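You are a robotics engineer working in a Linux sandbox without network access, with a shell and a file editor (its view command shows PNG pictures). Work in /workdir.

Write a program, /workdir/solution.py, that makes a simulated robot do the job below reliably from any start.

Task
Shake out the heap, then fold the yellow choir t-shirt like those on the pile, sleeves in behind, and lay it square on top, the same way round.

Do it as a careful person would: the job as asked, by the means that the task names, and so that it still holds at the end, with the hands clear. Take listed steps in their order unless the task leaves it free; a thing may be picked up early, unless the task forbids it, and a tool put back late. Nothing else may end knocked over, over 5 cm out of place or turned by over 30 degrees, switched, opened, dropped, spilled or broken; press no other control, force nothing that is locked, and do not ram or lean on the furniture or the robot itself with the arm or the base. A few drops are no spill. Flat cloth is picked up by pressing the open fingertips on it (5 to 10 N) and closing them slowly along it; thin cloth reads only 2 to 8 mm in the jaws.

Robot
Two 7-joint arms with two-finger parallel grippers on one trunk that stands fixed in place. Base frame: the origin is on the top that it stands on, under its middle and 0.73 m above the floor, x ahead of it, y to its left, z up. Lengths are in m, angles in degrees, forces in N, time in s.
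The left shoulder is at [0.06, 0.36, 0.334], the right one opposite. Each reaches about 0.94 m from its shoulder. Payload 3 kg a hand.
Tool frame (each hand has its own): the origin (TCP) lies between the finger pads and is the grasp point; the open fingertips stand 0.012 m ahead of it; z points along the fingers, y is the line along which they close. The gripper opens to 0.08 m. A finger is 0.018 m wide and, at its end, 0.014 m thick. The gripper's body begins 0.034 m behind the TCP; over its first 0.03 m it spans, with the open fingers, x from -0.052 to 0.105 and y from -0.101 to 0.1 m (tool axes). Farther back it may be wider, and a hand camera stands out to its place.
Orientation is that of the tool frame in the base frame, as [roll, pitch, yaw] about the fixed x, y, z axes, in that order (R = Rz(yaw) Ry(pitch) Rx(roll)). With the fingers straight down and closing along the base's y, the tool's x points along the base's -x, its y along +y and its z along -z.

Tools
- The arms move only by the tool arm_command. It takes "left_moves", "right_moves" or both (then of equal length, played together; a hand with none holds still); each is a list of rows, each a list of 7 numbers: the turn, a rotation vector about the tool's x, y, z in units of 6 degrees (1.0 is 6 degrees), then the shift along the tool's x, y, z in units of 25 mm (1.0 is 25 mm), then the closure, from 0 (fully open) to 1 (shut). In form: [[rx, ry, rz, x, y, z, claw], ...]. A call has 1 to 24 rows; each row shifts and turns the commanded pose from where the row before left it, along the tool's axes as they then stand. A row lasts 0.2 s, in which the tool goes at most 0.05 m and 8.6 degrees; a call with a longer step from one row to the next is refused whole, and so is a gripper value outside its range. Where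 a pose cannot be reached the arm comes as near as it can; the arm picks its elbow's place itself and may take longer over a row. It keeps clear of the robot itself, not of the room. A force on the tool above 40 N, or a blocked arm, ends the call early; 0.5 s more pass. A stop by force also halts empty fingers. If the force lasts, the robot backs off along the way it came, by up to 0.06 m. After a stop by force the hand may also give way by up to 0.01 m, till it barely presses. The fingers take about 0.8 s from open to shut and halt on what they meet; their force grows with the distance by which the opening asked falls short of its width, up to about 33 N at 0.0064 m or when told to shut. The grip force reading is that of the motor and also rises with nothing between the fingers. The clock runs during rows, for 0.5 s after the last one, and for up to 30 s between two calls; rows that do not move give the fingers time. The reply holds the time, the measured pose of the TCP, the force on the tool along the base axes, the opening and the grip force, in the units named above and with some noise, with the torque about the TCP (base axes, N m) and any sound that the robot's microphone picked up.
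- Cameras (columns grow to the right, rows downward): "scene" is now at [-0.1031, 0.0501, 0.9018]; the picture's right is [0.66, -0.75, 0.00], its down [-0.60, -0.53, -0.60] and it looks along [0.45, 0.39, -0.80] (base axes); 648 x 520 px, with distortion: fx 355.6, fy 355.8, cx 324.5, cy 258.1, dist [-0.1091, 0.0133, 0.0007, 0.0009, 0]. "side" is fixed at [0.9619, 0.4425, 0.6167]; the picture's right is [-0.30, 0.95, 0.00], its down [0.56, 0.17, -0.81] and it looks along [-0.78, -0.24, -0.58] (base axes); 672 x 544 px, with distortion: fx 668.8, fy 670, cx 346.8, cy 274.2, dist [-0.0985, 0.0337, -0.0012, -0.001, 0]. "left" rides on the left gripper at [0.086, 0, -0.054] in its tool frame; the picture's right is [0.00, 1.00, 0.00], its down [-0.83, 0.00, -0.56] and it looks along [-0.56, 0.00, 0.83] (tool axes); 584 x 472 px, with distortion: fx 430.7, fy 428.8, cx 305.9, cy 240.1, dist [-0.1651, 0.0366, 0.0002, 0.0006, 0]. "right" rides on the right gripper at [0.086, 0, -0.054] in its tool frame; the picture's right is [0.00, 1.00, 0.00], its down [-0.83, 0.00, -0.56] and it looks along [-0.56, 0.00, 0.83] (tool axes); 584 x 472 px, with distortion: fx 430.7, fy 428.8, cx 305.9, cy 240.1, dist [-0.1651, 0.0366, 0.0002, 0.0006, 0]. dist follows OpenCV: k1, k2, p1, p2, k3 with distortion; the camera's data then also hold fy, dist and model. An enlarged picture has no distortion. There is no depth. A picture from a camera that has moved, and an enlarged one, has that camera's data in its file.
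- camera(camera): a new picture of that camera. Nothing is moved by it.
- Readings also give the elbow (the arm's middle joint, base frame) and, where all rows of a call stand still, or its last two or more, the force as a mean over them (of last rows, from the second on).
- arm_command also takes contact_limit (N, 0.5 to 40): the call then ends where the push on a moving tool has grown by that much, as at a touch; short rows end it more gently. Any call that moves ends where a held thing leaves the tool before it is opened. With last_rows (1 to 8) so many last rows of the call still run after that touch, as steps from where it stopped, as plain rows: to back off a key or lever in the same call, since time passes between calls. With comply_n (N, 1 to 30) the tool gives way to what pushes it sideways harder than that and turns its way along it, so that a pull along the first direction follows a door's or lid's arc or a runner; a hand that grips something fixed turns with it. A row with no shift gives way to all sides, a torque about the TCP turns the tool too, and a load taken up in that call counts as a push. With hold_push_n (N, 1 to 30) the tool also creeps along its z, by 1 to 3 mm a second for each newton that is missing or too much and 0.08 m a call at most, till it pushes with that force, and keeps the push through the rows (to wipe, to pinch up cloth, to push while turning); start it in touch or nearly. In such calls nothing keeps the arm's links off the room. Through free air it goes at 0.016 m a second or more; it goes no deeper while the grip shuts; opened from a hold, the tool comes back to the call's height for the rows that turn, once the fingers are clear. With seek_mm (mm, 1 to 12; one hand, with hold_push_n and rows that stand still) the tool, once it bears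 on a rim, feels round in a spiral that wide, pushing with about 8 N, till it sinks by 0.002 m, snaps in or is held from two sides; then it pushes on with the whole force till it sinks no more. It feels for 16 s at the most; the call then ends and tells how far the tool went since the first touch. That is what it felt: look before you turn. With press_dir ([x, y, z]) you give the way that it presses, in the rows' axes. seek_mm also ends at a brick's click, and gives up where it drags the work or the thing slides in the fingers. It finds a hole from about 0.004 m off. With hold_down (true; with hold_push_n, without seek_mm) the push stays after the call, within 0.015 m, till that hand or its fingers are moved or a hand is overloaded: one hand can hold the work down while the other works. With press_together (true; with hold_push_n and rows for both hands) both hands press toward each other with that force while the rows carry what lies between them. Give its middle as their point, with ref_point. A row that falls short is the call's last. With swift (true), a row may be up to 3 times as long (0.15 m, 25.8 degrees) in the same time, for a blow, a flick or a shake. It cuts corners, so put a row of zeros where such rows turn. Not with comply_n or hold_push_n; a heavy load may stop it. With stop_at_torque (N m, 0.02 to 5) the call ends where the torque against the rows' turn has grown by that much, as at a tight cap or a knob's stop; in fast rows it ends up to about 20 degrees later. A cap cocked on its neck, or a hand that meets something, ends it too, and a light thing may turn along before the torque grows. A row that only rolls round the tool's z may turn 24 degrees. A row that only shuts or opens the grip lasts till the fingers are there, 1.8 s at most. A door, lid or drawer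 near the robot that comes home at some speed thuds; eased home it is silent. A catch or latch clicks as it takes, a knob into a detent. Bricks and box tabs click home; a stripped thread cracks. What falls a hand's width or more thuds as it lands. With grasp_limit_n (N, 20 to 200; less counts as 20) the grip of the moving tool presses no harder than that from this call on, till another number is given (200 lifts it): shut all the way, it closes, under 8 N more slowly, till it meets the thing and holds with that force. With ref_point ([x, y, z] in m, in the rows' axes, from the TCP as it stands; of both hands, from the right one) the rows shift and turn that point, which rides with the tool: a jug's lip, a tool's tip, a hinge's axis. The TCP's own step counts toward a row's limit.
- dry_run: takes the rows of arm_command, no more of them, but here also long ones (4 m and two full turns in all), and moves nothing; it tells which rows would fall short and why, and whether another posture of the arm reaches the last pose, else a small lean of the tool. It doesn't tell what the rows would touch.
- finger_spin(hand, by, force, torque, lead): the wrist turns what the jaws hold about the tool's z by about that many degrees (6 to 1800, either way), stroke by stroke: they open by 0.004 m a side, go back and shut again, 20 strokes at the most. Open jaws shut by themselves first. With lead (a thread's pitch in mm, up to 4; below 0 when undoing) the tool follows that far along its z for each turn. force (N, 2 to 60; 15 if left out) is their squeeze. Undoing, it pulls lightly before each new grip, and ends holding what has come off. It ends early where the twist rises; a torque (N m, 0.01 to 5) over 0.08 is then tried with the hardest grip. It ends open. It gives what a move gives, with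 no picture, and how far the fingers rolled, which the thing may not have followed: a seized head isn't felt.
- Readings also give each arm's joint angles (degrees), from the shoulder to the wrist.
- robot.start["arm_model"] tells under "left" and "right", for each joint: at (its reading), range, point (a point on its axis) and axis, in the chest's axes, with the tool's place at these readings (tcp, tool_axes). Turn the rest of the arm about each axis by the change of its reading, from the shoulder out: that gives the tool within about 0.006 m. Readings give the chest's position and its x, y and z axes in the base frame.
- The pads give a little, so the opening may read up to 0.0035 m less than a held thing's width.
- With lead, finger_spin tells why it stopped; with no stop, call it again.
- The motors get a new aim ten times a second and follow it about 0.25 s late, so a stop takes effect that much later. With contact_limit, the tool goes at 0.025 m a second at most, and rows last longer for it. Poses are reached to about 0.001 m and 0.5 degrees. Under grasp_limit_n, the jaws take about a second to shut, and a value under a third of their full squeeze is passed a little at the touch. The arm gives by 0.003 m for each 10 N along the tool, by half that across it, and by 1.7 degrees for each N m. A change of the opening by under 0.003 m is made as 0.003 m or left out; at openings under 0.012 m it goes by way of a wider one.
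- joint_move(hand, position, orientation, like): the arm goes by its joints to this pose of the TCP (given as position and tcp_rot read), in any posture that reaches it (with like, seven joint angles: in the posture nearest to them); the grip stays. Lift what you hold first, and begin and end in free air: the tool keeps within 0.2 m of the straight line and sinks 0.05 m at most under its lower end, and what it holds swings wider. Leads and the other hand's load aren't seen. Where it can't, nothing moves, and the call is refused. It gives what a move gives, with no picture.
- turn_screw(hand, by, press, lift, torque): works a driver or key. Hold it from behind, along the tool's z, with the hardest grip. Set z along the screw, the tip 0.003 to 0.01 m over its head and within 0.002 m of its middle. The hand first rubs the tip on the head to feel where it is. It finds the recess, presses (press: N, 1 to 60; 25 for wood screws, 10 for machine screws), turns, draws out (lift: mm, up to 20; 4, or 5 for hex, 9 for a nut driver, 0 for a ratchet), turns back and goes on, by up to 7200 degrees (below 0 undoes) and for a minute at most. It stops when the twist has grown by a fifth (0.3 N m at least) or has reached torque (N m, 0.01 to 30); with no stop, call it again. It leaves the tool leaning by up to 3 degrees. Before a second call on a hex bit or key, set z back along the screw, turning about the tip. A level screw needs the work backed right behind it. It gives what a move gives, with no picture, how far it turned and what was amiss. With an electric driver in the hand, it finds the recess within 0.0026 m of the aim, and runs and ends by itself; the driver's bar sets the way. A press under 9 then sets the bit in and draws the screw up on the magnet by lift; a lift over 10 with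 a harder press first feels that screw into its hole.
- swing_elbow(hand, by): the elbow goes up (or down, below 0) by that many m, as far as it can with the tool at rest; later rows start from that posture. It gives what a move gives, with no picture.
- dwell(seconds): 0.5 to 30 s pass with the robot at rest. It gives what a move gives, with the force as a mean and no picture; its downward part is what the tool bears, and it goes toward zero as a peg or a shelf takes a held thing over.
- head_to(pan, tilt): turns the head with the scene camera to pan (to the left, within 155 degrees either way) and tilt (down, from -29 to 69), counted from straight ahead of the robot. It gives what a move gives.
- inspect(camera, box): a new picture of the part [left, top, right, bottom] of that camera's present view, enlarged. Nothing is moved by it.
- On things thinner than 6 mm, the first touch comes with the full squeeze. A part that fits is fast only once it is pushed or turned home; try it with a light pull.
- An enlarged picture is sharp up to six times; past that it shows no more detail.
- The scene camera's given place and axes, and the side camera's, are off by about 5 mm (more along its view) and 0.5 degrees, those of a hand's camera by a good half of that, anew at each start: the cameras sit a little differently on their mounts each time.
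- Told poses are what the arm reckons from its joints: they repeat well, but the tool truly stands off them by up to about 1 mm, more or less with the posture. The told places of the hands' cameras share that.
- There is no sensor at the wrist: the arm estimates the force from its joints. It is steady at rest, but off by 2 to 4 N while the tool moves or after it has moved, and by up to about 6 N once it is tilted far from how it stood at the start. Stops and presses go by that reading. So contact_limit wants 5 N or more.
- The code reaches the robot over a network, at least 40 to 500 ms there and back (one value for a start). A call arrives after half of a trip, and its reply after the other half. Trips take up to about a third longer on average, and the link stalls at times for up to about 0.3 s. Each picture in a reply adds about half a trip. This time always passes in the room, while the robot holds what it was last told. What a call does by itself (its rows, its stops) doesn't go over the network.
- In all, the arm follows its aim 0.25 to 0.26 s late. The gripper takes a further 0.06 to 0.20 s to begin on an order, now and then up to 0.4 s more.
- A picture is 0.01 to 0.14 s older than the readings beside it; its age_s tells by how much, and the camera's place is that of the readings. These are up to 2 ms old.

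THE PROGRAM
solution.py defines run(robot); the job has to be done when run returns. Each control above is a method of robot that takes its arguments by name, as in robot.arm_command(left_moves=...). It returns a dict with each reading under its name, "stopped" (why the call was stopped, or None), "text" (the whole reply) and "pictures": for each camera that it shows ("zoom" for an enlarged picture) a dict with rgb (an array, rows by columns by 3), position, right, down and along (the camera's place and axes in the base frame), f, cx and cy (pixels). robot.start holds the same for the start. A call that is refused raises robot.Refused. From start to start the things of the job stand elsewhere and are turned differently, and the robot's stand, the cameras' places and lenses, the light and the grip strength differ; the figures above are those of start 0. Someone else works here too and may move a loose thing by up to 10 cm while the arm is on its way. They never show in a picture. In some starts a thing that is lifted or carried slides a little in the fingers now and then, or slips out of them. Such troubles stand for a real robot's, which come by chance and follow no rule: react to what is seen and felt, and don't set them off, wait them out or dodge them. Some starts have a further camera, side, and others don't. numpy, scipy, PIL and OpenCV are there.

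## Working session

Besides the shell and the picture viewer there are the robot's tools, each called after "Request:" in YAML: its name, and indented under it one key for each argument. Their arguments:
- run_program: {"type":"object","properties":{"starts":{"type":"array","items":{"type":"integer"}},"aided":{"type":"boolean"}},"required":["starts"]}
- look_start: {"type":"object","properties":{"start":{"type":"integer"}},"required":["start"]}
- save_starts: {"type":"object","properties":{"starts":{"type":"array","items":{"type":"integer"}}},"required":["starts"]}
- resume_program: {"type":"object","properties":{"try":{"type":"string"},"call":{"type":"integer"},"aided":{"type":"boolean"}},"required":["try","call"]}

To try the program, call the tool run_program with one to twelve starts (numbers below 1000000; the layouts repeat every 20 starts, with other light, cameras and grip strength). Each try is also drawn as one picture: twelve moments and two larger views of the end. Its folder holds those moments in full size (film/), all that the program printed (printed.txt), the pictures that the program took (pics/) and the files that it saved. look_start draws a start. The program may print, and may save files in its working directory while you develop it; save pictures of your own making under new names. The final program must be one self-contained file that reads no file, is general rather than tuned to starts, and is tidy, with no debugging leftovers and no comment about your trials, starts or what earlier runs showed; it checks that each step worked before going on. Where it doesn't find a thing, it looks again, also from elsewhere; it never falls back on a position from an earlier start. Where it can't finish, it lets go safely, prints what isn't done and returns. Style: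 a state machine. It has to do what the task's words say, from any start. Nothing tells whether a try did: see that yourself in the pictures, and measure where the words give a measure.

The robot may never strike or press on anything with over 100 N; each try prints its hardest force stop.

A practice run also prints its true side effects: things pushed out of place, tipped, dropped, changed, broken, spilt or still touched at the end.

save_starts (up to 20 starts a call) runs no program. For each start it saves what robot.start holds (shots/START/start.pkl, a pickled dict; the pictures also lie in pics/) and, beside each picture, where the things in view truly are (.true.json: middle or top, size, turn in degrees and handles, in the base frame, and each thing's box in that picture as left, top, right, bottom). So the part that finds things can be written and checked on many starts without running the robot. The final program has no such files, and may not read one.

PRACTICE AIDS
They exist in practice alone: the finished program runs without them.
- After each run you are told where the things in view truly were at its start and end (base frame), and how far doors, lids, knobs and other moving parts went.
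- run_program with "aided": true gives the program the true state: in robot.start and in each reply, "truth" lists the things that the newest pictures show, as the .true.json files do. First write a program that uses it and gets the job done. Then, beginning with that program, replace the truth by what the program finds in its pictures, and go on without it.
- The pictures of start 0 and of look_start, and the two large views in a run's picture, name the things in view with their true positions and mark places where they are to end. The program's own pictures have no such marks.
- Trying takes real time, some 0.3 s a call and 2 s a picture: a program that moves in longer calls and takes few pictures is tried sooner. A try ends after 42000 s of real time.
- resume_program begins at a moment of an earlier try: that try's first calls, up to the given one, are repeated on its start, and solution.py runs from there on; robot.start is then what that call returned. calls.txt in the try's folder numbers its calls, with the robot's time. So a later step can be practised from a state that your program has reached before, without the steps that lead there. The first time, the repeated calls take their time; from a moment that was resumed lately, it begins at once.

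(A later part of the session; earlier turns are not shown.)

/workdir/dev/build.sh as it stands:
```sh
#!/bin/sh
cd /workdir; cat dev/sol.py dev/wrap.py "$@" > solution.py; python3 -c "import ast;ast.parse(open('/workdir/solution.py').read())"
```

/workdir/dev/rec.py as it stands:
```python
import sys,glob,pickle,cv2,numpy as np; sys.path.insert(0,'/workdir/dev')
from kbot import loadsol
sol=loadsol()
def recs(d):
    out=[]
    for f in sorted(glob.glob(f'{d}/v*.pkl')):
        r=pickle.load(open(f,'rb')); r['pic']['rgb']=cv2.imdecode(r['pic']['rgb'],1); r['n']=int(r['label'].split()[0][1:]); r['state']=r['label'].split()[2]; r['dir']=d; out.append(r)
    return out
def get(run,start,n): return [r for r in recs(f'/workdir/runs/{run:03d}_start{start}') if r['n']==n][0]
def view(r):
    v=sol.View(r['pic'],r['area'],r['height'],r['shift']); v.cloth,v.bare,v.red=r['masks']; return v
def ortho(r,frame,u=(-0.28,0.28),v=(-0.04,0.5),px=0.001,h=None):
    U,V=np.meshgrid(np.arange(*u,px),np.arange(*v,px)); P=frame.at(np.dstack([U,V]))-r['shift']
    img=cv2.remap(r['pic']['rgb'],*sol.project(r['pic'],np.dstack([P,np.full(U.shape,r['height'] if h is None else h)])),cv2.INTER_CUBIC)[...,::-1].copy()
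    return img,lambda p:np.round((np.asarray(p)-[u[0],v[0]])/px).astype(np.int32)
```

```bash
cd /workdir; sed -n 420,800p dev/sol.py
```

```text
            self.reading = self.robot.arm_command(**moves, **options)
            stopped = self.reading["stopped"]
            for hand, path in part.items():
                self.spot[hand] = self.measured(hand, path[-1].gap)
            lost = {hand for hand in self.holding if self.gap(hand) < 0.4 * LAYER}
            self.holding -= lost
            if lost:
                raise Trouble("the shirt slipped out of the fingers")
            if stopped and "contact_limit" not in options:
                raise Overload(stopped)
            if not stopped and any(norm(self.point(hand) - path[-1].point) > 0.02
                                   for hand, path in part.items()):
                raise Trouble("an arm fell short")

    def move(self, pace=STEADY, left=(), right=(), **options):
        """Leads the hands through their waypoints, which they reach in step."""
        ways = {hand: list(way) for hand, way in zip(HANDS, (left, right)) if way}
        paths = {hand: [self.spot[hand]] for hand in ways}
        for k in range(max(map(len, ways.values()))):
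            goals = {hand: paths[hand][-1]._replace(**(way[k] if k < len(way) else {}))
                     for hand, way in ways.items()}
            count = 1
            while True:
                legs = {hand: between(paths[hand][-1], goals[hand], count) for hand in ways}
                rows = np.vstack([rows_through(hand, leg) for hand, leg in legs.items()])
                excess = max(norm(rows[:, :3]).max() * 6 / pace.turn,
                             norm(rows[:, 3:6]).max() * 0.025 / pace.step)
                if excess <= 1:
                    break
                count = max(count + 1, int(count * excess))
            for hand, leg in legs.items():
                paths[hand] += leg[1:]
        if pace.step > STEADY.step:
            options["swift"] = True
        self.play({hand: path[1:] for hand, path in paths.items()}, **options)

    def jiggle(self, gaps, **options):
        """Sets each hand's gaps row by row; a slight rocking keeps the rows at their pace."""
        paths = {}
        for hand, steps in gaps.items():
            spot = self.spot[hand]
            rock = np.r_[Frame((0, 0), spot.yaw).along, 0] * 0.0012
            paths[hand] = [spot._replace(point=spot.point + rock * ((k + 1) % 2), gap=gap)
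                           for k, gap in enumerate(steps)]
        self.play(paths, **options)

    def shake(self, times):
        dips = [0.09, 0.09, 0, 0] * times
        self.play({hand: [self.spot[hand]._replace(point=self.point(hand) - [0, 0, dip])
                          for dip in dips] for hand in self.holding}, swift=True)

    def let_go(self, hands, gap=0.035):
        self.holding -= set(hands)
        self.jiggle({hand: [max(gap, self.spot[hand].gap)] * 2 for hand in hands})

    def transfer(self, hand, changes, twist=0.0):
        """Takes an empty hand somewhere by its joints, which keeps its elbow off the furniture."""
        goal = self.spot[hand]._replace(**changes)
        try:
            self.reading = self.robot.joint_move(
                hand=hand, position=goal.point.tolist(), like=posture(hand, goal, twist),
                orientation=rotations(hand, [goal])[0].as_euler("xyz", degrees=True).tolist())
            self.spot[hand] = self.measured(hand, goal.gap)
        except self.robot.Refused:
            pass
        if norm(self.point(hand) - goal.point) > 0.01:
            self.move(**{hand: [changes]})

    def untwist(self, hand, twist):
        if abs(self.reading[f"{hand}_joint angles"][2] - twist) > 22:
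            self.transfer(hand, {}, twist)

    def park(self, hands=HANDS):
        """Takes empty hands up and out of the way."""
        rest = {LEFT: to((0.44, 0.27), 0.28, yaw=-90, lean=(0, 0)),
                RIGHT: to((0.42, -0.55), 0.25, yaw=90, lean=(0, 0))}
        hands = [hand for hand in hands if norm(self.point(hand) - rest[hand]["point"]) > 0.02]
        low = {hand: [to(self.point(hand), 0.17, lean=(0, 0))] for hand in hands
               if self.point(hand)[2] < 0.145}
        if low:
            self.move(BRISK, **low)
        for hand in hands:
            self.transfer(hand, rest[hand], REST_TWIST[hand])


# ---------------------------------------------------------------- the job


class Pinch(NamedTuple):
    """Where and how to pinch; `inward` is the way to move on after a miss."""
    place: np.ndarray
    yaw: float
    inward: np.ndarray
    gap: float = 0.034
    layers: int = 1
    lean: tuple = (0.0, 0.0)
    twist: float = 0.0
    corner: bool = False


def closing_along(direction, near):
    return wrapped(heading(direction) - 90, near, 180)


def corner_pinch(hand, tip, inward):
    """Near the shoulder the wrist has to lean outward, so the fingers close across that way."""
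    out = tip - SHOULDER_OF[hand]
    twist = min(0.55 * heading(out), 28) if hand == RIGHT else 0.0
    if norm(out) < 0.29:
        return Pinch(tip + 0.013 * inward, heading(out), inward, twist=twist, corner=True)
    return Pinch(tip + 0.009 * inward, closing_along(inward, 0.75 * YAW_MIDDLE[hand]), inward,
                 twist=twist, corner=True)


def parting(line):
    """How far the wrists lean apart when the right hand sees the left one under that heading."""
    return float(np.interp(line, [-15, 20, 120, 160], [15, 0, 0, 15]))


class Job:
    """The state machine: each state is a method that returns the next one, or None at the end."""

    def __init__(self, robot):
        self.robot = robot
        self.arms = Arms(robot)
        self.head = None
        self.errors = []  # of the scene camera on the table, as the hands' cameras saw them
        self.shift = np.zeros(2)
        self.view = None
        self.pile = None
        self.table_edge = None
        self.shirt = None
        self.holds = {}  # (u, v) of each hand's hold
        self.print_up = False
        self.lays = 0  # since the shirt last hung from one hand
        self.done = False

    def run(self):
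        state, deadline = self.survey, self.arms.reading["time_s"] + TIME_LIMIT
        troubles = 0
        while state and self.arms.reading["time_s"] < deadline and troubles < 25:
            try:
                state = self.step(state)
            except (Trouble, self.robot.Refused) as trouble:
                print(f"{state.__name__}: {trouble}")
                state, troubles = self.recover, troubles + 1
        if not self.done:
            self.give_up()

    def step(self, state):
        return state()

    # ---- looking

    def picture(self, camera):
        return self.robot.camera(camera=camera)["pictures"][camera]

    def turn_head(self, pan, tilt):
        if self.head != (pan, tilt):
            self.robot.head_to(pan=pan, tilt=tilt)
            self.head = (pan, tilt)

    def look(self, height=0.003):
        """Views the work area; tells whether the shirt is in it."""
        self.turn_head(*WORK_HEAD)
        picture = self.robot.inspect(camera="scene", box=WORK_BOX)["pictures"]["zoom"]
        self.view = View(picture, WORK_AREA, height, self.shift)
        columns = self.view.bare.any(0)
        ends = self.view.points[-1 - self.view.bare[::-1].argmax(0), 0, 0][columns]
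        if len(ends) > 100:
            self.table_edge = float(np.percentile(ends, 80))
        self.view.bare |= (self.view.points[..., 0] > self.table_edge - 0.006) & ~self.view.cloth
        self.view.leave_out(self.pile, (0.018, 0.04))
        return self.view.keep_largest()

    def search_views(self):
        """Pictures of the whole table from ever other places."""
        for pan, place in ((40, (0.42, 0.62)), (40, (0.52, 0.0)), (0, (0.44, 0.3)), (-40, None)):
            if place:
                self.arms.transfer(LEFT, to(place, 0.33, yaw=-45, lean=(0, 0)))
            self.turn_head(pan, 54)
            yield self.picture("scene")

    def close_up(self, hand, place, half, height=0.003):
        return View(self.picture(hand), (place - half, place + half), height)

    def look_at_pile(self, height):
        """Views the pile from above with the left hand's camera."""
        over = self.pile.origin + (0.04, -0.05)
        self.arms.transfer(LEFT, to(over, 0.30, yaw=-90, lean=(0, -28)))
        return self.close_up(LEFT, self.pile.origin, 0.26, height)

    def flat_frame(self):
        """Where the shirt is laid out: between the robot, the pile and the table's edge."""
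        corners = self.pile.at(PILE_HALF * [(-1, -1), (-1, 1)])
        top = min(0.03, corners[:, 1].min() - 0.045)
        return Frame((self.table_edge - 0.212 - 0.17 * top, top), -80)

    def on_table(self, place, inward):
        """The place, moved inward until it is clear of the table's edge."""
        over = place[0] - (self.table_edge - 0.018)
        return place + inward * max(over, 0) / max(-inward[0], 0.5)

    # ---- pinching

    def pinch(self, **pinches):
        """Takes up flat cloth with one hand or both; a hand that misses tries again wider."""
        arms = self.arms
        arms.move(SWIFT, **{hand: [to(p.place, max(arms.point(hand)[2], HOVER_Z) * 0.3 + 0.7 * HOVER_Z,
                                      yaw=p.yaw, lean=p.lean, gap=p.gap), to(p.place, HOVER_Z)]
                            for hand, p in pinches.items()})
        for hand, p in pinches.items():
            arms.untwist(hand, p.twist)
        pinches = self.aimed(pinches)
        for _ in range(3):
            with suppress(Overload):
                self.press_and_close(pinches)
                arms.holding |= {hand for hand, p in pinches.items()
                                 if arms.gap(hand) > (p.layers - 0.6) * LAYER}
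            pinches = {hand: p._replace(place=p.place + 0.006 * p.inward,
                                        gap=min(p.gap + 0.014, 0.07))
                       for hand, p in pinches.items() if hand not in arms.holding}
            if not pinches:
                return
            arms.move(**{hand: [to(arms.point(hand), 0.03), to(p.place, 0.04, gap=p.gap)]
                         for hand, p in pinches.items()})
        raise Trouble("the fingers found no hold")

    def aimed(self, pinches):
        """The pinches, checked by what the hands' cameras see; those at a corner are corrected."""
        aimed = {}
        for hand, p in pinches.items():
            close_up = self.close_up(hand, p.place, 0.064, self.view.height)
            close_up.forget(close_up.points[..., 0] > self.table_edge - 0.008)
            free = p.corner and p.place[0] < self.table_edge - 0.03
            shift, agreement = self.view.offset_to(close_up, 0.034 if free else 0.004)
            if agreement < 0.75:
                raise Trouble("the shirt is no longer where it was seen")
            if free:
                self.errors.append(self.view.shift + shift)
                self.shift = np.median(self.errors, 0)
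            aimed[hand] = p._replace(place=p.place + shift * free)
        return aimed

    def press_and_close(self, pinches):
        ways = {}
        for hand, p in pinches.items():
            lean = levelled(hand, p.place, p.yaw, p.lean)
            tilt = norm(lean + bow(hand, np.r_[p.place, 0]))
            z = TOUCH_Z + 0.007 * np.sin(np.radians(tilt)) + 0.001 * (p.layers - 1)
            ways[hand] = [to(p.place, 0.036, gap=p.gap, lean=lean), to(p.place, z + 0.004),
                          to(p.place, z)]
        self.arms.move(**ways)
        rows = int(np.ceil(max(p.gap for p in pinches.values()) / 0.009))
        shares = np.r_[1, 1, np.linspace(1, 0, rows + 1), 0, 0]
        self.arms.jiggle({hand: p.gap * shares for hand, p in pinches.items()}, hold_push_n=7)

    # ---- states

    def survey(self):
        """Finds the pile and which way round it lies."""
        for picture in self.first_views():
            view = View(picture, WHOLE_TABLE, PILE_TOP - 0.006)
            fits = [find_pile(view, view.points[piece].mean(0), 0, 180, 0.06)
                    for piece in pieces(view.cloth, 0.015)[:2]]
            pile, seen = max(fits, key=lambda fit: fit[1], default=(None, 0))
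            notes = print_place(view, pile, PILE_HALF) if seen > 0.55 else None
            if notes is not None:
                self.pile = pile if notes[1] > 0 else Frame(pile.origin, pile.angle + 180)
                self.view = View(picture, WHOLE_TABLE, 0.03)
                self.view.leave_out(self.pile, (0.025, 0.025))
                return self.take_heap if self.view.keep_largest() else self.search
        print("Not done: no pile of folded shirts was found.")
        return None

    def first_views(self):
        if "scene" in self.robot.start["pictures"]:
            yield self.robot.start["pictures"]["scene"]
        self.arms.park([RIGHT, LEFT])
        yield from self.search_views()

    def search(self):
        """Looks all over the table for the shirt; where there is none, it lies on the pile."""
        self.arms.park()
        for picture in self.search_views():
            self.view = View(picture, WHOLE_TABLE, 0.02)
            self.view.leave_out(self.pile, (0.025, 0.025))
            if self.view.keep_largest():
                return self.take_heap
        return self.check

    def take_heap(self):
        """The left hand takes the heap by its top, or a flat heap by what it feels."""
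        arms = self.arms
        place = self.view.points[self.view.cloth].mean(0)
        arms.park([RIGHT])
        self.turn_head(*WORK_HEAD)
        for _ in range(3):
            yaw = wrapped(heading(place - SHOULDER_OF[LEFT]) - 60)
            arms.move(SWIFT, left=[to(place, 0.21, yaw=yaw, gap=0.056,
                                      lean=25 * Frame((0, 0), yaw).along)])
            view = self.close_up(LEFT, place, 0.24, 0.03)
            view.leave_out(self.pile, (0.025, 0.025))
            if not view.keep_largest():
                return self.search
            depth = cv2.distanceTransform(view.cloth.astype(np.uint8), cv2.DIST_L2, 3)
            place, earlier = view.points[np.unravel_index(depth.argmax(), depth.shape)], place
            if norm(place - earlier) < 0.06:
                break
        arms.move(BRISK, left=[to(place, 0.12, lean=levelled(LEFT, place, yaw))])
        for z in (0.056, TOUCH_Z) if view.area < 0.04 else (TOUCH_Z,):
            if self.grab(place, z):
                arms.move(BRISK, left=[to(place, 0.36)])
                return self.hang
        raise Trouble("the heap was missed")

    def grab(self, place, z):
        """Sinks the open left hand to a height, or till it meets something, and shuts it."""
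        arms = self.arms
        arms.move(left=[to(place, max(z, 0.056), gap=0.056)])
        if z < 0.056:
            arms.move(left=[to(place, z - 0.005)], contact_limit=8)
        arms.jiggle({LEFT: np.r_[np.linspace(0.045, 0, 5), 0]})
        arms.move(left=[to(place, arms.point(LEFT)[2] + 0.04)])
        if arms.gap(LEFT) > 0.4 * LAYER:
            arms.holding.add(LEFT)
        return LEFT in arms.holding

    def hang(self):
        """Shakes the shirt from one hand and draws it onto the table, its lowest corner trailing."""
        arms = self.arms
        hand, = arms.holding
        self.lays = 0
        self.turn_head(*WORK_HEAD)
        top = np.array([0.41, -0.05, 0.60])
        arms.move(BRISK, **{hand: [to(top, top[2], yaw=YAW_MIDDLE[hand], lean=(0, 0))]})
        arms.shake(2)
        length = self.hanging_length(top)
        if hand == RIGHT and length > 0.38:
            arms.move(right=[to(top, length + 0.02), to((top[0], -0.09 - length), 0.12)])
            return self.take_second_corner
        run = min(0.27, length - 0.04)
        end = top[:2] - (0, run + 0.02)
        arms.move(**{hand: [to(top, length + 0.02), to(end, length - run), to(end, 0.07)]})
        arms.let_go([hand])
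        arms.park([hand])
        if not self.look():
            return self.search
        self.pinch(right=corner_pinch(RIGHT, *self.view.tip(np.array([0, 1.0]))))
        return self.hang

    def hanging_length(self, top):
        drops, sides = np.meshgrid(np.arange(0, 0.54, CELL), np.arange(-0.16, 0.12, CELL),
                                   indexing="ij")
        cloth, _, _ = classify(self.picture("scene"), top + np.dstack([0 * drops, sides, -drops]))
        found = pieces(morph(cloth, cv2.MORPH_CLOSE, 9), 0.003)
        return float(np.clip(drops[found[0]].max(), 0.2, 0.5)) if found else 0.35

    def take_second_corner(self):
        if not self.look():
            raise Trouble("the trailing shirt is not to be seen")
        self.pinch(left=corner_pinch(LEFT, *self.view.tip(np.array([0, 1.0]))))
        return self.spread

    def spread(self):
        """Shakes the shirt between two opposite corners and draws it in over the table's edge."""
        arms = self.arms
        half = min(norm(arms.point(LEFT) - arms.point(RIGHT)) + 0.015, 0.47) / 2
        edge, middle = self.table_edge, -0.18

        def both(*way):
            return {hand: [to((x, middle + side * width), z, yaw=YAW_MIDDLE[hand], lean=(0, 0))
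                           for x, z, width in way] for hand, side in zip(HANDS, (1, -1))}

        arms.move(BRISK, **both((0.5, 0.42, half - 0.02), (edge + 0.055, 0.42, half)))
        arms.shake(1)
        way = both((edge + 0.075, 0.13, half), (edge - 0.095, 0.09, half))
        arms.move(left=way[LEFT] + [to((0.22, middle + half - 0.07), 0.06)],
                  right=way[RIGHT] + [to((0.36, middle - half - 0.04), 0.07)])
        arms.let_go([LEFT])
        arms.park([LEFT])
```

```bash
cd /workdir; sed -n 800,1160p dev/sol.py
```

```text
        arms.park([LEFT])
        return self.choose_holds

    def choose_holds(self):
        """Adds a shoulder to the hem corner in the right hand, unless other holds serve better."""
        arms = self.arms
        if not self.look():
            raise Trouble("the spread shirt is not to be seen")
        shoulders_show = self.fit_shirt() > 0.8
        by_hem = norm(self.shirt.local(arms.point(RIGHT)) - HEM_HOLD) < 0.11
        if shoulders_show and (self.within_reach(self.face) or not by_hem):
            arms.let_go([RIGHT])
            return self.assess
        if by_hem and self.seen(0.04, 0.18, -0.01, 0.08, band=0.014) > 0.35:
            pinch = self.shoulder_pinch()
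        else:
            pinch = self.shoulder_by_distance()
        if pinch is None:
            arms.let_go([RIGHT])
            return self.take_hem
        span = norm(np.r_[pinch.place, TOUCH_Z] - arms.point(RIGHT))
        self.holds = {LEFT: SHOULDER_HOLD,
                      RIGHT: np.array([HEM_HOLD[0], SHOULDER_HOLD[1] + min(span, 0.38)])}
        self.pinch(left=pinch)
        return self.lay_by_side

    @property
    def face(self):
        """The side of the shirt, as the sign of u, that the left hand needs to lay it print up."""
        return 1 if self.print_up else -1

    def within_reach(self, side):
        """Whether the left hand can take that shoulder and the right hand the other one."""
        return abs(wrapped(heading(side * self.shirt.across) - 82)) < 104

    def fit_shirt(self):
        """Finds how the shirt lies; tells how well its collar and shoulders are seen."""
        view = self.view
        middle = view.points[view.cloth].mean(0)
        whole = view.fit(SHIRT, middle, 0, 180, 0.12)
        yokes = [view.fit(YOKE, whole.at(YOKE.middle), whole.angle, 10, 0.03),
                 view.fit(YOKE, middle, 0, 180, 0.22)]
        seen = [view.match(YOKE, yoke).mean() for yoke in yokes]
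        best = int(seen[1] > seen[0] + 0.2)
        self.shirt = yokes[best] if seen[best] > 0.75 else whole
        chest = Frame(self.shirt.at((0, 0.14)), self.shirt.angle)
        self.print_up = print_place(view, chest, (0.08, 0.06)) is not None
        return seen[best]

    def seen(self, u0, u1, v0, v1, outline=SHIRT, band=0.009):
        """How well the cloth's edge follows a stretch of the outline."""
        u, v = outline.rim.T
        stretch = (u >= u0) & (u <= u1) & (v >= v0) & (v <= v1)
        return float(self.view.match(outline, self.shirt, band)[stretch].mean())

    def shoulder_pinch(self):
        shirt = self.shirt
        outward = unit(np.array([0.47, -0.88]) @ shirt.axes)
        place = self.view.edge(shirt.at(SHOULDER_HOLD), outward) - 0.01 * outward
        return Pinch(self.on_table(place, -shirt.across), closing_along(shirt.across, -90), -outward)

    def shoulder_by_distance(self):
        """The pinch at the shoulder of a doubled shirt; None if the right hand holds a sleeve."""
        view, held = self.view, self.arms.point(RIGHT)
        cloth = view.points[view.cloth]
        distance = np.hypot(norm(cloth - held[:2]), held[2] - TOUCH_Z)
        arc = cloth[np.abs(distance - 0.35) < 0.003]
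        if not len(arc) or distance[np.argmax(cloth @ (0.95, 0.31))] > 0.335:
            return None
        rim = arc[np.argmax(arc[:, 0])]
        inward = unit(cloth[norm(cloth - rim) < 0.04].mean(0) - rim)
        self.print_up = view.red.sum() >= 15
        return Pinch(self.on_table(rim + 0.01 * inward, inward),
                     wrapped(heading(held[:2] - rim), -90, 180), inward)

    def take_hem(self):
        """The right hand takes what is most like a hem corner."""
        view, shirt = self.view, self.shirt
        cloth = view.points[view.cloth]
        options = []
        for side in (-1, 1):
            corner = shirt.at((side * SIDE_U, HEM_V))
            outward = unit(np.array([side, 1]) @ shirt.axes)
            nearest = cloth[np.argmin(norm(cloth - corner))]
            tip, inward = view.tip(outward, nearest)
            if norm(tip - SHOULDER_OF[RIGHT]) > 0.25 and norm(tip - self.arms.point(RIGHT)[:2]) > 0.1:
                options.append((norm(tip - corner), tip, inward))
        miss, tip, inward = min(options, key=lambda option: option[0], default=(1, None, None))
        if miss > 0.08:
            tip, inward = view.tip(unit(cloth.mean(0) - self.arms.point(RIGHT)[:2]))
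        self.arms.move(right=[to(self.arms.point(RIGHT), max(self.arms.point(RIGHT)[2], 0.15))])
        self.pinch(right=corner_pinch(RIGHT, self.on_table(tip, inward), inward))
        return self.hang

    def lay_by_side(self):
        """Shakes the shirt by one side and lays it print up: outward, or inward, which turns it."""
        arms, flat = self.arms, self.flat_frame()

        def both(*way):
            return {hand: [to(flat.at((u + (u_hold - SHOULDER_HOLD[0]) * self.face, v_hold)),
                              z + (u_hold - SHOULDER_HOLD[0]) * (z > 0.1),
                              yaw=flat.angle + 90 + YAW_MIDDLE[hand], lean=(0, 0)) for u, z in way]
                    for hand, (u_hold, v_hold) in self.holds.items()}

        arms.move(BRISK, **both((0.06, 0.44)))
        if not self.lays:
            self.holds[RIGHT] = HEM_HOLD
            arms.move(right=both((0.06, 0.44))[RIGHT], contact_limit=6)
            self.holds[RIGHT] = np.array([HEM_HOLD[0], flat.local(arms.point(RIGHT))[1] - 0.002])
        arms.shake(1)
        if self.print_up:
            end = SHOULDER_HOLD[0] if self.lays else 0.1
            arms.move(**both((-0.205, 0.40), (-0.19, 0.30), (end - 0.148, 0.17), (end, 0.028)))
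        else:
            arms.move(**both((0.25, 0.42), (0.27, 0.14), (0.14, 0.08), (-0.112, 0.04)))
        arms.let_go(HANDS)
        return self.assess

    def take_shoulders(self):
        """Takes the shirt by both shoulders."""
        shirt = self.shirt
        left = self.face if self.within_reach(self.face) else -self.face
        line = wrapped(heading(left * shirt.across), 90)
        near = RIGHT if line < 90 else LEFT
        pinches = {}
        for hand, side, yaw in ((LEFT, left, line - 180), (RIGHT, -left, line)):
            outward = side * shirt.across
            rim = self.view.edge(shirt.at((side * 0.124, 0.039)), -shirt.along, 0.02)
            twist = 0.3 * abs(line - 90) if hand == near else REST_TWIST[hand]
            pinches[hand] = Pinch(self.on_table(rim + 0.012 * shirt.along, -outward), yaw,
                                  shirt.along, lean=parting(line) * outward, twist=twist)
        first = pinches[near]
        self.arms.transfer(near, to(first.place, HOVER_Z, yaw=first.yaw, lean=first.lean), first.twist)
        self.pinch(**pinches)
        return self.lay_by_shoulders

    def lay_by_shoulders(self):
        """Shakes the shirt by its shoulders and lays it out, hem first."""
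        arms, flat = self.arms, self.flat_frame()
        left, right = (arms.point(hand)[:2] for hand in HANDS)
        half, taken = norm(left - right) / 2 + 0.002, wrapped(heading(left - right), 90)

        def both(way):
            ways = {LEFT: [], RIGHT: []}
            for centre, z, line, leans in way:
                hands = Frame(centre, line)
                for hand, side, lean in zip(HANDS, (1, -1), leans):
                    ways[hand].append(to(hands.at((0, side * half)), z, yaw=line - 90 - 90 * side,
                                         lean=lean * hands.along))
            return ways

        start, high = (left + right) / 2, np.array([0.45, -0.15])
        lift = [(start + (high - start) * k, min(0.1 + 0.9 * k, 0.55), taken + (70 - taken) * k)
                for k in np.linspace(0, 1, 6)]
        arms.move(BRISK, **both((*step, parting(step[2]) * np.array([1, -1])) for step in lift))
        arms.shake(2)
        arms.move(**both([(flat.at((0.03, 0.36)), 0.45, 45, (0, 12)),
                          (flat.at((0, 0.465)), 0.425, 26, (0, 17)),
                          (flat.at((0, 0.44)), 0.365, 26, (3, 14)),
                          (flat.at((0.015, 0.33)), 0.27, 28, (18, 5)),
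                          (flat.at((0.012, 0.16)), 0.13, 24, (20, 3)),
                          (flat.at((0, 0.05)), 0.028, flat.angle + 90, (12, 0))]))
        arms.let_go(HANDS)
        return self.assess

    def assess(self):
        """Looks at the shirt on the table and chooses how to go on."""
        self.arms.park()
        if not self.look():
            return self.search
        view = self.view
        self.lays += 1
        if view.area < 0.04:
            return self.take_heap
        if self.fit_shirt() < 0.75 or self.lays > 5:
            return self.take_hem if view.area > 0.055 else self.take_heap
        shirt, flat = self.shirt, self.flat_frame()
        miss = norm(shirt.at((-SIDE_U, FOLD_V)) - flat.at((-SIDE_U, FOLD_V)))
        if (abs(wrapped(shirt.angle - flat.angle)) > 25 or miss > 0.12
                or self.seen(-0.11, 0.11, 0.4, 0.5, band=0.035) < 0.75):
            return self.take_shoulders
        if self.print_up and view.seam(shirt, 1) > SEAM:
            return self.take_hem
        if self.print_up and view.seam(shirt, -1) < SEAM and miss < 0.04 and self.lies_flat():
            return self.halve
        return self.take_side

    def lies_flat(self):
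        body = SHIRT.inside[np.abs(SHIRT.inside[:, 0]) < 0.11]
        body = body[SHIRT.depth(body) > 0.025]
        return (self.view.read(self.view.bare, self.shirt.at(body)).sum() <= 2
                and self.seen(-0.2, 0.2, 0.225, 0.25, band=0.033) > 0.85
                and self.seen(-0.1, 0.1, 0.4, 0.5, band=0.024) > 0.8)

    def take_side(self):
        """Takes the flat shirt again by its far shoulder and hem corner."""
        shirt = self.shirt
        outward = unit(shirt.across + shirt.along)
        tip, _ = self.view.tip(outward, shirt.at(HEM_HOLD), 0.08)
        hem = Pinch(self.on_table(tip - 0.014 * outward, -shirt.across),
                    closing_along(shirt.across, 90), -outward)
        shoulder = self.shoulder_pinch()
        self.holds = {LEFT: shirt.local(shoulder.place), RIGHT: shirt.local(hem.place)}
        self.arms.transfer(RIGHT, to(hem.place, HOVER_Z, yaw=hem.yaw))
        self.pinch(left=shoulder, right=hem)
        return self.lay_by_side

    def halve(self):
        """Lifts the shirt by the middle of its sides and lays it down with its lower half behind."""
        arms, view, shirt = self.arms, self.view, self.shirt
        hem = np.mean([shirt.local(view.edge(shirt.at((u, HEM_V)), shirt.along))[1]
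                       for u in (-0.1, -0.05, 0.0)])
        fold = (hem + 0.022) / 2
        pinches = {}
        for hand, side, yaw, slant in ((LEFT, 1, -180, 18), (RIGHT, -1, 0, 5)):
            outward = side * shirt.across
            place = view.edge(shirt.at((side * SIDE_U, fold)), outward) - 0.011 * outward
            pinches[hand] = Pinch(self.on_table(place, -outward), closing_along(shirt.along, yaw),
                                  -outward, lean=slant * shirt.across)
        self.pinch(**pinches)
        start = {hand: arms.point(hand)[:2] for hand in HANDS}
        half, middle = norm(start[LEFT] - start[RIGHT]) / 2, (start[LEFT] + start[RIGHT]) / 2
        end = np.array([self.table_edge - 0.05, min(-0.095, self.flat_frame().origin[1] - 0.135)])

        def both(*way):
            return {hand: [to(Frame(centre, angle).at((side * half, 0)), z, yaw=angle - side * 90,
                              lean=pinches[hand].lean * angle / shirt.angle)
                           for centre, angle, z in way] for hand, side in zip(HANDS, (1, -1))}

        back = end - (0.22, 0)
        turn = [(middle + (back - middle) * k ** 2, shirt.angle * (1 - k), 0.25)
                for k in np.linspace(0, 1, 5)]
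        arms.move(**both(*turn, (end - (0.21, 0), 0, 0.215), (end - (0.12, 0), 0, 0.15),
                         (end, 0, 0.028)))
        arms.let_go(HANDS)
        self.shirt = Frame(end - (fold, 0), 0)
        return self.take_fold

    def take_fold(self):
        """Measures the pile, and pinches all layers at both ends of the side fold."""
        arms = self.arms
        arms.park()
        pile, seen = find_pile(self.look_at_pile(PILE_TOP - 0.008), self.pile.origin,
                               self.pile.angle, 45, 0.12)
        if seen < 0.6:
            return self.survey
        self.pile = pile
        if not self.look(0.007):
            return self.search
        fold = self.fit_halved()
        view, shirt = self.view, self.shirt
        hem = shirt.local(view.edge(shirt.at((-0.1, 0.025)), -shirt.along))[1]
        if self.seen(-0.08, 0.08, -0.01, 0.03, HALVED) < 0.4 or abs(fold - FOLD_V) > 0.022:
            return self.take_heap
        self.holds = {LEFT: np.array([-FOLD_U, fold - 0.013]),
                      RIGHT: np.array([-FOLD_U, np.clip(hem + 0.02, 0.036, 0.06)])}
        self.pinch(left=Pinch(shirt.at(self.holds[LEFT]), shirt.angle - 180, np.zeros(2), 0.056, 2,
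                              24 * shirt.along),
                   right=Pinch(shirt.at(self.holds[RIGHT]), shirt.angle + 180, shirt.along, 0.05, 4))
        self.holds = {hand: hold - (0, fold / 2) for hand, hold in self.holds.items()}
        return self.stack

    def fit_halved(self):
        """Finds the halved shirt by its collar, print and fold; tells how long it is."""
        view = self.view
        shirt = view.fit(HALVED, self.shirt.at(HALVED.middle), 0, 20, 0.11)
        notes = print_place(view, Frame(shirt.at((0, 0.15)), shirt.angle), (0.08, 0.06))
        if notes is None:
            raise Trouble("the print does not show")
        middle = notes[0] / 2
        collar, fold = (np.mean([shirt.local(view.edge(shirt.at((middle + u, v)), way * shirt.along))[1]
                                 for u in (-0.048, 0.048)]) for v, way in ((0, -1), (FOLD_V, 1)))
        self.shirt = Frame(shirt.at((middle, collar)), shirt.angle)
        return fold - collar

    def stack(self):
        """Lays the hanging shirt on the pile in an S, which folds both its sides behind."""
        arms, pile = self.arms, self.pile

        def both(*way):
            ways = {LEFT: [], RIGHT: []}
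            for u, z in way:
                share = np.interp(u, [-0.074, 0.087], [0, 1])
                leans = {LEFT: (26 + 3 * share, 10 * share),
                         RIGHT: (-14 + 10 * share, -8 - 18 * share)}
                for hand, side in zip(HANDS, (-1, 1)):
                    ways[hand].append(to(pile.at((u, self.holds[hand][1])), PILE_TOP + z,
                                         yaw=pile.angle + side * 180, lean=leans[hand]))
            return ways

        arms.move(**{hand: [to(arms.point(hand), 0.38)] for hand in HANDS})
        arms.move(**both((-0.138, 0.33)))
        arms.move(SLOW, **both((-0.083, 0.23), (-0.018, 0.14), (0.032, 0.15), (0.09, 0.2)))
        arms.move(SLOW, **both((0.057, 0.135), (-0.003, 0.088), (-0.074, 0.028)))
        arms.let_go(HANDS)
        arms.move(**both((-0.088, 0.1)))
        return self.pat

    def pat(self):
        """Presses down the corner at which the two folds cross."""
        arms, corner = self.arms, self.pile.at((0.062, 0.088))
        arms.park()
        arms.move(BRISK, left=[to(corner, PILE_TOP + 0.07, yaw=-90, lean=(0, 0), gap=0.014)])
        arms.move(left=[to(corner, PILE_TOP + 0.012)], contact_limit=8)
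        arms.move(left=[to(corner, PILE_TOP + 0.1, gap=0.035)])
        return self.check

    def check(self):
        """Sees whether the shirt lies square on the pile, print up; else takes it off again."""
        view = self.look_at_pile(PILE_TOP + 0.005)
        view.keep_largest()
        over = np.abs(self.pile.local(view.points[view.cloth])) - PILE_HALF
        out = (over.max(1) > 0.018).sum() * CELL ** 2
        notes = print_place(view, self.pile, PILE_HALF)
        if out < 0.0001 and notes is not None and norm(notes - (0, 0.042)) < 0.025:
            self.arms.park([LEFT])
            self.done = True
            print("Done: the shirt lies folded on the pile.")
            return None
        self.arms.move(BRISK, left=[to(self.pile.origin + (0.03, -0.02), 0.14, yaw=-90, lean=(0, 0))])
        if not self.grab(self.arms.point(LEFT)[:2], PILE_TOP):
            raise Trouble("the badly laid shirt was missed")
        self.arms.move(BRISK, left=[to((0.41, 0.12), 0.4)])
        return self.hang

    def recover(self):
        """Goes on with the one hand that still carries the shirt, or puts it down and looks anew."""
        arms = self.arms
        if self.pile is None:
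            return self.survey
        high = [hand for hand in HANDS if hand in arms.holding and arms.point(hand)[2] > 0.1]
        free = [hand for hand in HANDS if hand not in high[-1:]]
        arms.let_go(free)
        if not high:
            return self.assess
        arms.park(free)
        return self.hang

    def give_up(self):
        print("Not done: the shirt does not lie folded on the pile.")
        try:
            self.arms.let_go([hand for hand in HANDS if hand not in sorted(self.arms.holding)[:1]])
            for hand in list(self.arms.holding):
                self.arms.park([other for other in HANDS if other != hand])
                self.arms.move(**{hand: [to((0.38, -0.15), 0.5, lean=(0, 0)), to((0.38, -0.15), 0.08)]})
                self.arms.let_go([hand])
            self.arms.park()
        except (Trouble, self.robot.Refused) as trouble:
            print(f"The hands could not be cleared: {trouble}")


def run(robot):
    Job(robot).run()
```

```bash
cd /workdir; dev/build.sh; cat dev/mrun.py; cat dev/st.py; cat dev/lays.py; cat dev/lg.sh
```

```text
import sys,time,os,shutil,io,contextlib,importlib.util,traceback; os.environ['OPENBLAS_NUM_THREADS']='1'; sys.path.insert(0,'/workdir/dev')
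from free import *
import cv2; cv2.setNumThreads(1)
def go(spec):
    n,seed,kw=spec; d=f'/tmp/m/r{n}_{seed}'; shutil.rmtree(d,ignore_errors=True); os.makedirs(d); os.chdir(d)
    sp=importlib.util.spec_from_file_location('sol','/workdir/solution.py'); sol=importlib.util.module_from_spec(sp); sp.loader.exec_module(sol)
    kw=dict(kw); sol.TIME_LIMIT=kw.pop('limit',300); flat=kw.pop('flat',None); m=Mock(n,seed,heap=flat is None,**kw)
    if flat is not None:
        ymax=min(0.03,m.pc[1]-0.16); m.c.flat([0.30-0.21*ymax,ymax],-80,up=bool(flat)); m.idle(0.5); sol.DevJob.take_heap=lambda j,f=sol.DevJob.take_heap:f(j) if j.head else j.assess
    m.begin(); t=time.time(); out=io.StringIO()
    say=m.say
    def say2(*a):
        k=len(m.warn); say(*a)
        if len(m.warn)>k: sol.log('   !!',*a)
    m.say=say2; step=sol.DevJob.step
    def step2(job,state):
        try: pickle.dump((m,{k:v for k,v in job.__dict__.items() if k in('head','shift','table_edge','print_up','relays','holds')},job.pile and (job.pile.origin,job.pile.angle),job.shirt and (job.shirt.origin,job.shirt.angle)),open(f's_{state.__name__}.pkl','wb')) if 0 else 0
        finally: return step(job,state)
    with contextlib.redirect_stdout(out):
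        try: sol.run(m)
        except Exception: traceback.print_exc(file=out)
    m.mat=lambda u,v:Free.mat(m,u,v); sc=Free.score(m)
    for k,e in enumerate(([0,0,1.5],[0.7,-1,0.6])): cv2.imwrite(f'x{k} {sc if k==0 else ""}.png',m.view(v3(m.pc,0.05)+e,v3(m.pc,0.05),f=1300,w=310,h=310)[...,::-1])
    st=[l.split()[1] for l in open('log.txt') if l.startswith('==')]
    return f'--- {n},{seed} t={m.t:.0f} real={time.time()-t:.0f} {sc}\n'+' '.join(st)+'\n'+out.getvalue()[-1500:]
if __name__=='__main__':
    kw=eval(sys.argv[2]) if len(sys.argv)>2 else {}
    with Pool(2,maxtasksperchild=1) as p:
        for r in p.imap(go,[(n,s,kw) for n,s in eval(sys.argv[1])]): print(r,flush=True)
import pickle,re,sys,glob
for d in [x for a in sys.argv[1:] for x in sorted(glob.glob(f'/workdir/runs/{a}_start*' if '_' not in a else f'/workdir/runs/{a}'))]:
    C=pickle.load(open(d+'/calls.pkl','rb')); out=[]
    for l in open(d+'/log.txt'):
        m=re.match(r'== (\w+) after #(\d+) t=([\d.]+) holding=(.*)',l)
        if m:
            n=int(m[2]); c=[c for c in C if c[0]<=n and 'right_finger_gap' in c[3]]; g=''
            if c and m[1] in('lay','stack'):
                r=c[-1][3]; g='('+' '.join(f"{h[0]}{r[h+'_finger_gap']*1000:.1f}" for h in ('left','right') if h in m[4])+')'
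            if m[1] not in('survey','take_second_corner','spread'): out.append(f"{m[1].replace('take_','')}#{n}{g}")
        if 'TROUBLE' in l: out.append('!!'+l.split('(',1)[1][:50].strip())
        if l.startswith('END'): out.append(l.strip())
    print('---',d.split('/')[-1]); print(' '.join(out))
import sys; sys.path.insert(0,'/workdir/dev')
from rec import *
from vis import top,tile,save
state=sys.argv[1]; ims=[];labs=[]; res=0.0018
px=lambda p:(int((0.14-p[1])/res),int((0.62-p[0])/res))
for d in [x for a in sys.argv[2:] for x in sorted(glob.glob(a if '/' in a else f'/workdir/runs/{a}_start*' if '_' not in a else f'/workdir/runs/{a}'))]:
    for r in recs(d):
        if r['state'] in state.split(',') and r['area'][0][0]==0.06:
            v=view(r); im=top(r['pic'],0.08,0.62,-0.53,0.14,res=res,z=0.003,grid=False)
            for f in r['frames']: cv2.polylines(im,[np.array([px(p-r['shift']) for p in f])],True,(0,255,255),1)
            for m in r['marks']: cv2.circle(im,px(m-r['shift']),4,(255,0,0),1)
            T=r['truth']
            if T:
                for j,p in enumerate(T['own_corners']): cv2.putText(im,'HhSs'[j],(px(p)[0]-4,px(p)[1]+4),0,0.5,(255,0,255),2)
            ims.append(im); labs.append(d.split('_start')[-1][-6:]+' '+r['label'].replace('take_','')+f' a{v.area*1000:.0f}')
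save(tile(ims,5,labs))
#!/bin/sh
grep -v "    truth" "$1/log.txt" | sed -E 's/ e-?[0-9.]+,-?[0-9.]+//g; s/ truth \[\[.*//' | cut -c1-${2:-200}
```

```bash
cd /workdir/dev; sed -i "s/m\[1\] in('lay','stack')/m[1] in('lay_by_side','lay_by_shoulders','stack')/" st.py; time timeout 560 python mrun.py "[(0,0),(13,0)]" "dict(limit=200)"
```

```text
--- 0,0 t=82 real=54 L220 W335 e102,-444,93,-298 c-362 h514
survey take_heap hang hang take_second_corner spread choose_holds assess take_shoulders lay_by_shoulders
   !! t=72.3 body hits left -0.001
   !! t=74.3 body hits left -0.012
Traceback (most recent call last):
  File "/workdir/dev/mrun.py", line 20, in go
    try: sol.run(m)
         ~~~~~~~^^^
  File "/workdir/solution.py", line 1238, in run
    job = DevJob(_P); job.run(); log("END done", job.done, "t", _P.t, "real", _time.time() - _T0)
                      ~~~~~~~^^
  File "/workdir/solution.py", line 562, in run
    state = self.step(state)
  File "/workdir/solution.py", line 1198, in step
    try: return state()
                ~~~~~^^
  File "/workdir/solution.py", line 955, in lay_by_shoulders
    arms.shake(2)
    ~~~~~~~~~~^^^
  File "/workdir/solution.py", line 1231, in _sshake
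    if _P.state == "lay_by_shoulders": snap(("side",) if "side" in _P.start["pictures"] else ("scene",))
                                       ~~~~^^^^^^^^^^^^^^^^^^^^^^^^^^^^^^^^^^^^^^^^^^^^^^^^^^^^^^^^^^^^^
  File "/workdir/solution.py", line 1221, in snap
    if _P.truth: log("    truth", _P.truth["own_corners"], _P.truth["neck"], "centre", _P.truth["centre"], "top", _P.truth["top_z"], "corners", _P.truth["corners"])
                                                                                                                                                ~~~~~~~~^^^^^^^^^^^
KeyError: 'corners'

--- 13,0 t=96 real=62 L112 W324 e311,-312,194,-177 c-315 h517
survey take_heap hang hang take_second_corner spread choose_holds lay_by_side assess take_shoulders lay_by_shoulders
   !! t=71.3 room/own right  [0.019 0.236 0.143] [ 0.26 -0.45  0.42] [  -9.  -48.  -11.  143.   -4.  108. -115.]
Traceback (most recent call last):
  File "/workdir/dev/mrun.py", line 20, in go
    try: sol.run(m)
         ~~~~~~~^^^
  File "/workdir/solution.py", line 1238, in run
    job = DevJob(_P); job.run(); log("END done", job.done, "t", _P.t, "real", _time.time() - _T0)
                      ~~~~~~~^^
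  File "/workdir/solution.py", line 562, in run
    state = self.step(state)
  File "/workdir/solution.py", line 1198, in step
    try: return state()
                ~~~~~^^
  File "/workdir/solution.py", line 955, in lay_by_shoulders
    arms.shake(2)
    ~~~~~~~~~~^^^
  File "/workdir/solution.py", line 1231, in _sshake
    if _P.state == "lay_by_shoulders": snap(("side",) if "side" in _P.start["pictures"] else ("scene",))
                                       ~~~~^^^^^^^^^^^^^^^^^^^^^^^^^^^^^^^^^^^^^^^^^^^^^^^^^^^^^^^^^^^^^
  File "/workdir/solution.py", line 1221, in snap
    if _P.truth: log("    truth", _P.truth["own_corners"], _P.truth["neck"], "centre", _P.truth["centre"], "top", _P.truth["top_z"], "corners", _P.truth["corners"])
                                                                                                                                                ~~~~~~~~^^^^^^^^^^^
KeyError: 'corners'

real	1m6.710s
user	1m59.948s
sys	0m0.572s
```

```bash
cd /workdir/dev; sed -i 's/, "top", _P.truth\["top_z"\], "corners", _P.truth\["corners"\])/, "top", _P.truth.get("top_z"), "corners", _P.truth.get("corners"))/' wrap.py; ./build.sh; ./lg.sh /tmp/m/r0_0 220 | tail -32; echo; ./lg.sh /tmp/m/r13_0 220 | tail -22; grep -n "body hits" -B12 -A6 mock.py | head -80; grep -n "room/own" -B8 -A3 *.py | head -60
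```

```text
== spread after #30 t=47.3 holding=['left', 'right']
  #31 t=50.0 r=35 a | l10 [0.595, 0.032, 0.418] F[0, 0, 0.0] g5.7 q3=19 | r10 [0.595, -0.392, 0.42] F[0, 0, 0.0] g3.8 q3=0
  #32 t=51.5 r=35 a | l4 [0.595, 0.032, 0.418] F[0, 0, 0.0] g5.7 q3=19 | r4 [0.595, -0.392, 0.42] F[0, 0, 0.0] g3.8 q3=0
  #33 t=55.6 r=38 a | l17 [0.22, -0.039, 0.06] F[0, 0, 0.0] g5.7 q3=19 | r17 [0.36, -0.431, 0.07] F[0, 0, 0.0] g3.8 q3=-3
  #34 t=56.7 r=38 a | l2 [0.22, -0.039, 0.06] F[0, 0, 0.0] g35.0 q3=19
  #35 t=57.8 r=39 a | l2 [0.22, -0.039, 0.17] F[0, 0, 0.0] g35.0 q3=31
  #36 t=60.0 r=40 j | l0 [0.44, 0.27, 0.28] F[0, 0, 0.0] g35.0 q3=-12
== choose_holds after #36 t=60.0 holding=['right']
    look True area 0.087 edge 0.542 shift [-0.005, -0.002]
    yoke 0.9 [0.444, -0.062] -129.0 print_up False red 0 seams 3.402 2.549 right at [0.167, 0.339]
  #38 t=61.4 r=42 a | r2 [0.36, -0.431, 0.07] F[0, 0, 0.0] g35.0 q3=-3
== assess after #38 t=61.4 holding=[]
  #39 t=62.5 r=42 a | r2 [0.36, -0.431, 0.17] F[0, 0, 0.0] g35.0 q3=-4
  #40 t=64.7 r=44 j | r0 [0.42, -0.55, 0.25] F[0, 0, 0.0] g35.0 q3=-22
    look True area 0.087 edge 0.544 shift [-0.005, -0.002]
    yoke 0.933 [0.447, -0.065] -129.5 print_up False red 0 seams 3.31 2.479 right at [0.288, 0.392]
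== take_shoulders after #41 t=65.0 holding=[]
  #42 t=67.2 r=46 j | l0 [0.316, -0.029, 0.11] F[0, 0, 0.0] g35.0 q3=9
    pinch left [0.316, -0.029] yaw -39.5
    pinch right [0.511, -0.182] yaw 140.5
  #43 t=68.9 r=47 a | l5 [0.316, -0.029, 0.11] F[0, 0, 0.0] g34.0 q3=9 | r5 [0.511, -0.182, 0.11] F[0, 0, 0.0] g34.0 q3=-2
  #44 t=71.1 r=48 j | r0 [0.511, -0.182, 0.11] F[0, 0, 0.0] g34.0 q3=-17
    offset [0.0, 0.004] agree 0.993
    offset [-0.004, 0.0] agree 0.972
   !! body hits left -0.001
  #47 t=73.1 r=50 a | l4 [0.316, -0.029, 0.018] F[0, 0, 0.0] g34.0 q3=-2 | r4 [0.511, -0.182, 0.018] F[0, 0, 0.0] g34.0 q3=-10
   !! body hits left -0.012
  #48 t=75.6 r=51 a | l9 [0.317, -0.03, 0.016] F[0, 0, 11.2] g1.9 q3=-2 | r9 [0.51, -0.181, 0.016] F[0, 0, 11.2] g5.7 q3=-10
== lay_by_shoulders after #48 t=75.6 holding=['left', 'right']
  #49 t=79.1 r=53 a | l14 [0.493, -0.033, 0.547] F[0, 0, 0.0] g1.9 q3=5 | r14 [0.407, -0.267, 0.547] F[0, 0, 0.0] g5.7 q3=-8
  #50 t=81.4 r=54 a | l8 [0.493, -0.033, 0.547] F[0, 0, 0.0] g1.9 q3=5 | r8 [0.407, -0.267, 0.547] F[0, 0, 0.0] g5.7 q3=-8
   TROUBLE KeyError('corners')

   !! room/own right  [0.019, 0.236, 0.143] [0.26, -0.45, 0.42] [-9.0, -48.0, -11.0, 143.0, -4.0, 108.0, -115.0]
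  #45 t=74.9 r=52 a | l21 [0.44, -0.036, 0.028] F[0, 0, 0.0] g3.8 q3=8 | r21 [0.524, -0.401, 0.028] F[0, 0, 0.0] g3.8 q3=-5
  #46 t=76.0 r=53 a | l2 [0.44, -0.036, 0.028] F[0, 0, 0.0] g35.0 q3=8 | r2 [0.524, -0.401, 0.028] F[0, 0, 0.0] g35.0 q3=-5
== assess after #46 t=76.0 holding=[]
  #47 t=77.1 r=54 a | l2 [0.44, -0.036, 0.17] F[0, 0, 0.0] g35.0 q3=12 | r2 [0.524, -0.401, 0.17] F[0, 0, 0.0] g35.0 q3=-10
  #48 t=79.3 r=55 j | l0 [0.44, 0.27, 0.28] F[0, 0, 0.0] g35.0 q3=-12
  #49 t=81.5 r=56 j | r0 [0.42, -0.55, 0.25] F[0, 0, 0.0] g35.0 q3=-22
    look True area 0.094 edge 0.544 shift [0.001, -0.004]
    yoke 0.783 [0.276, -0.121] -44.0 print_up True red 277 seams 6.23 9.262 right at [-0.208, 0.402]
== take_shoulders after #50 t=81.7 holding=[]
  #51 t=83.9 r=58 j | r0 [0.234, -0.253, 0.11] F[0, 0, 0.0] g35.0 q3=10
    pinch left [0.398, -0.066] yaw -134.0
    pinch right [0.234, -0.253] yaw 46.0
  #52 t=85.6 r=59 a | l5 [0.398, -0.066, 0.11] F[0, 0, 0.0] g34.0 q3=4 | r5 [0.234, -0.253, 0.11] F[0, 0, 0.0] g34.0 q3=10
    offset [-0.002, 0.0] agree 0.986
    offset [-0.002, 0.004] agree 0.997
  #55 t=87.7 r=61 a | l4 [0.398, -0.066, 0.017] F[0, 0, 0.0] g34.0 q3=2 | r4 [0.234, -0.253, 0.02] F[0, 0, 0.0] g34.0 q3=10
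  #56 t=90.2 r=62 a | l9 [0.397, -0.067, 0.015] F[0, 0, 7.6] g5.7 q3=2 | r9 [0.235, -0.252, 0.018] F[0, 0, 16.5] g5.7 q3=8
== lay_by_shoulders after #56 t=90.2 holding=['left', 'right']
  #57 t=93.3 r=64 a | l12 [0.493, -0.033, 0.548] F[0, 0, 0.0] g5.7 q3=-1 | r12 [0.407, -0.268, 0.545] F[0, 0, 0.0] g5.7 q3=-3
  #58 t=95.6 r=65 a | l8 [0.493, -0.033, 0.548] F[0, 0, 0.0] g5.7 q3=-1 | r8 [0.407, -0.268, 0.545] F[0, 0, 0.0] g5.7 q3=-3
   TROUBLE KeyError('corners')
69-                c.W[H['k']]=1; H.update(k=H['k'][:0],thick=0.0); s.say('slip',h)
70-            if H and len(H['k']):
71-                H['f']=f=max(H['f'],1-(s.gap[h]-lo)/max(H['g']-lo,1e-4)); l=H['l'].copy(); y=l[:,1].copy(); q=1-0.85*f
72-                l[:,1]=np.clip(y,-H['g']/2,H['g']/2)*q+(y-np.clip(y,-H['g']/2,H['g']/2))
73-                if H['pressed']: l[:,2]-=np.maximum(H['tent']-abs(y)*H['tent']/(H['g']/2),0)*np.sqrt(1-q*q)*0.9
74-                c.W[H['k']]=0; c.D[H['k'],:3]=(p+l@R.T-c.X[H['k'],:3])/dt; active|=abs(c.D[H['k']]).max()>0.002
75-                e=np.isin(c.E,H['k']).sum(1)==1; st=np.linalg.norm(c.X[c.E[e,0]]-c.X[c.E[e,1]],axis=1)/c.EL[e]
76-                if f>0.95 and len(st) and np.sort(st)[-2:].mean()>1.5:
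77-                    s.say('overstretch',h,round(st.max(),2)); c.W[H['k']]=1; H.update(k=H['k'][:0],thick=0.0)
78-            cen=p+R@[0.0265,0,-0.064]
79-            if np.abs(c.X[:,:3]-cen).max(1).min()<0.11: OB.append(box(cen,[0.06,0.085,0.03],R,rad=0.025,mu=0.2,vel=vel)); active|=np.linalg.norm(vel)>0.002
80-            low=min((p+R@[x,y,-0.034])[2]-s.support(p+R@[x,y,-0.034]) for x in(-0.052,0.105) for y in(-0.1,0.1))
81:            if low<0: s.say('body hits',h,round(low,3))
82-        s.quiet=0 if active or np.percentile(abs(c.V),99)>0.012 else s.quiet+dt
83-        if s.quiet<0.3: c.run(n8,OB+s.OB)
84-        if s.film and s.t>=len(s.frames)*s.film: s.frames.append((s.t,c.X.copy(),{h:(v[0].copy(),v[1].copy(),s.gap[h]) for h,v in s.pose.items()}))
85-    def say(s,*a):
86-        if not s.warn or s.warn[-1][1][:2]!=a[:2] or s.t-s.warn[-1][0]>2: print('   !! t=%.1f'%s.t,*a); s.warn.append((s.t,a))
87-    def idle(s,T):
mock.py-129-            a.q=q0+(q1-q0)*u; s.cmd[hand]=list(a.fk(a.q)[:2]); s.tick(s.cmd)
mock.py-130-            if int(u*80)%8==0: s.vet('joint')
mock.py-131-        s.idle(0.6); return s.rep()
mock.py-132-    def vet(s,tag=''):
mock.py-133-        d,which=collide.clearance(s.arm['left'],s.arm['right'])
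mock.py-134-        if d<0: s.say('arms meet',tag,round(d,3),which,s.cmd['left'][0].round(2),s.cmd['right'][0].round(2))
mock.py-135-        for h,a in s.arm.items():
mock.py-136-            w,sh=collide.room(a); o=collide.own(a)[0]
mock.py:137:            if min(w-0.02,sh-0.05,o-0.02)<0: s.say('room/own',h,tag,np.round([w,sh,o],3),s.cmd[h][0].round(2),np.degrees(a.q).round())
mock.py-138-    def swing_elbow(s,**k): return s.rep()
mock.py-139-    def dry_run(s,**k): return s.rep()
mock.py-140-    def dwell(s,seconds): s.idle(seconds); return s.rep()
```

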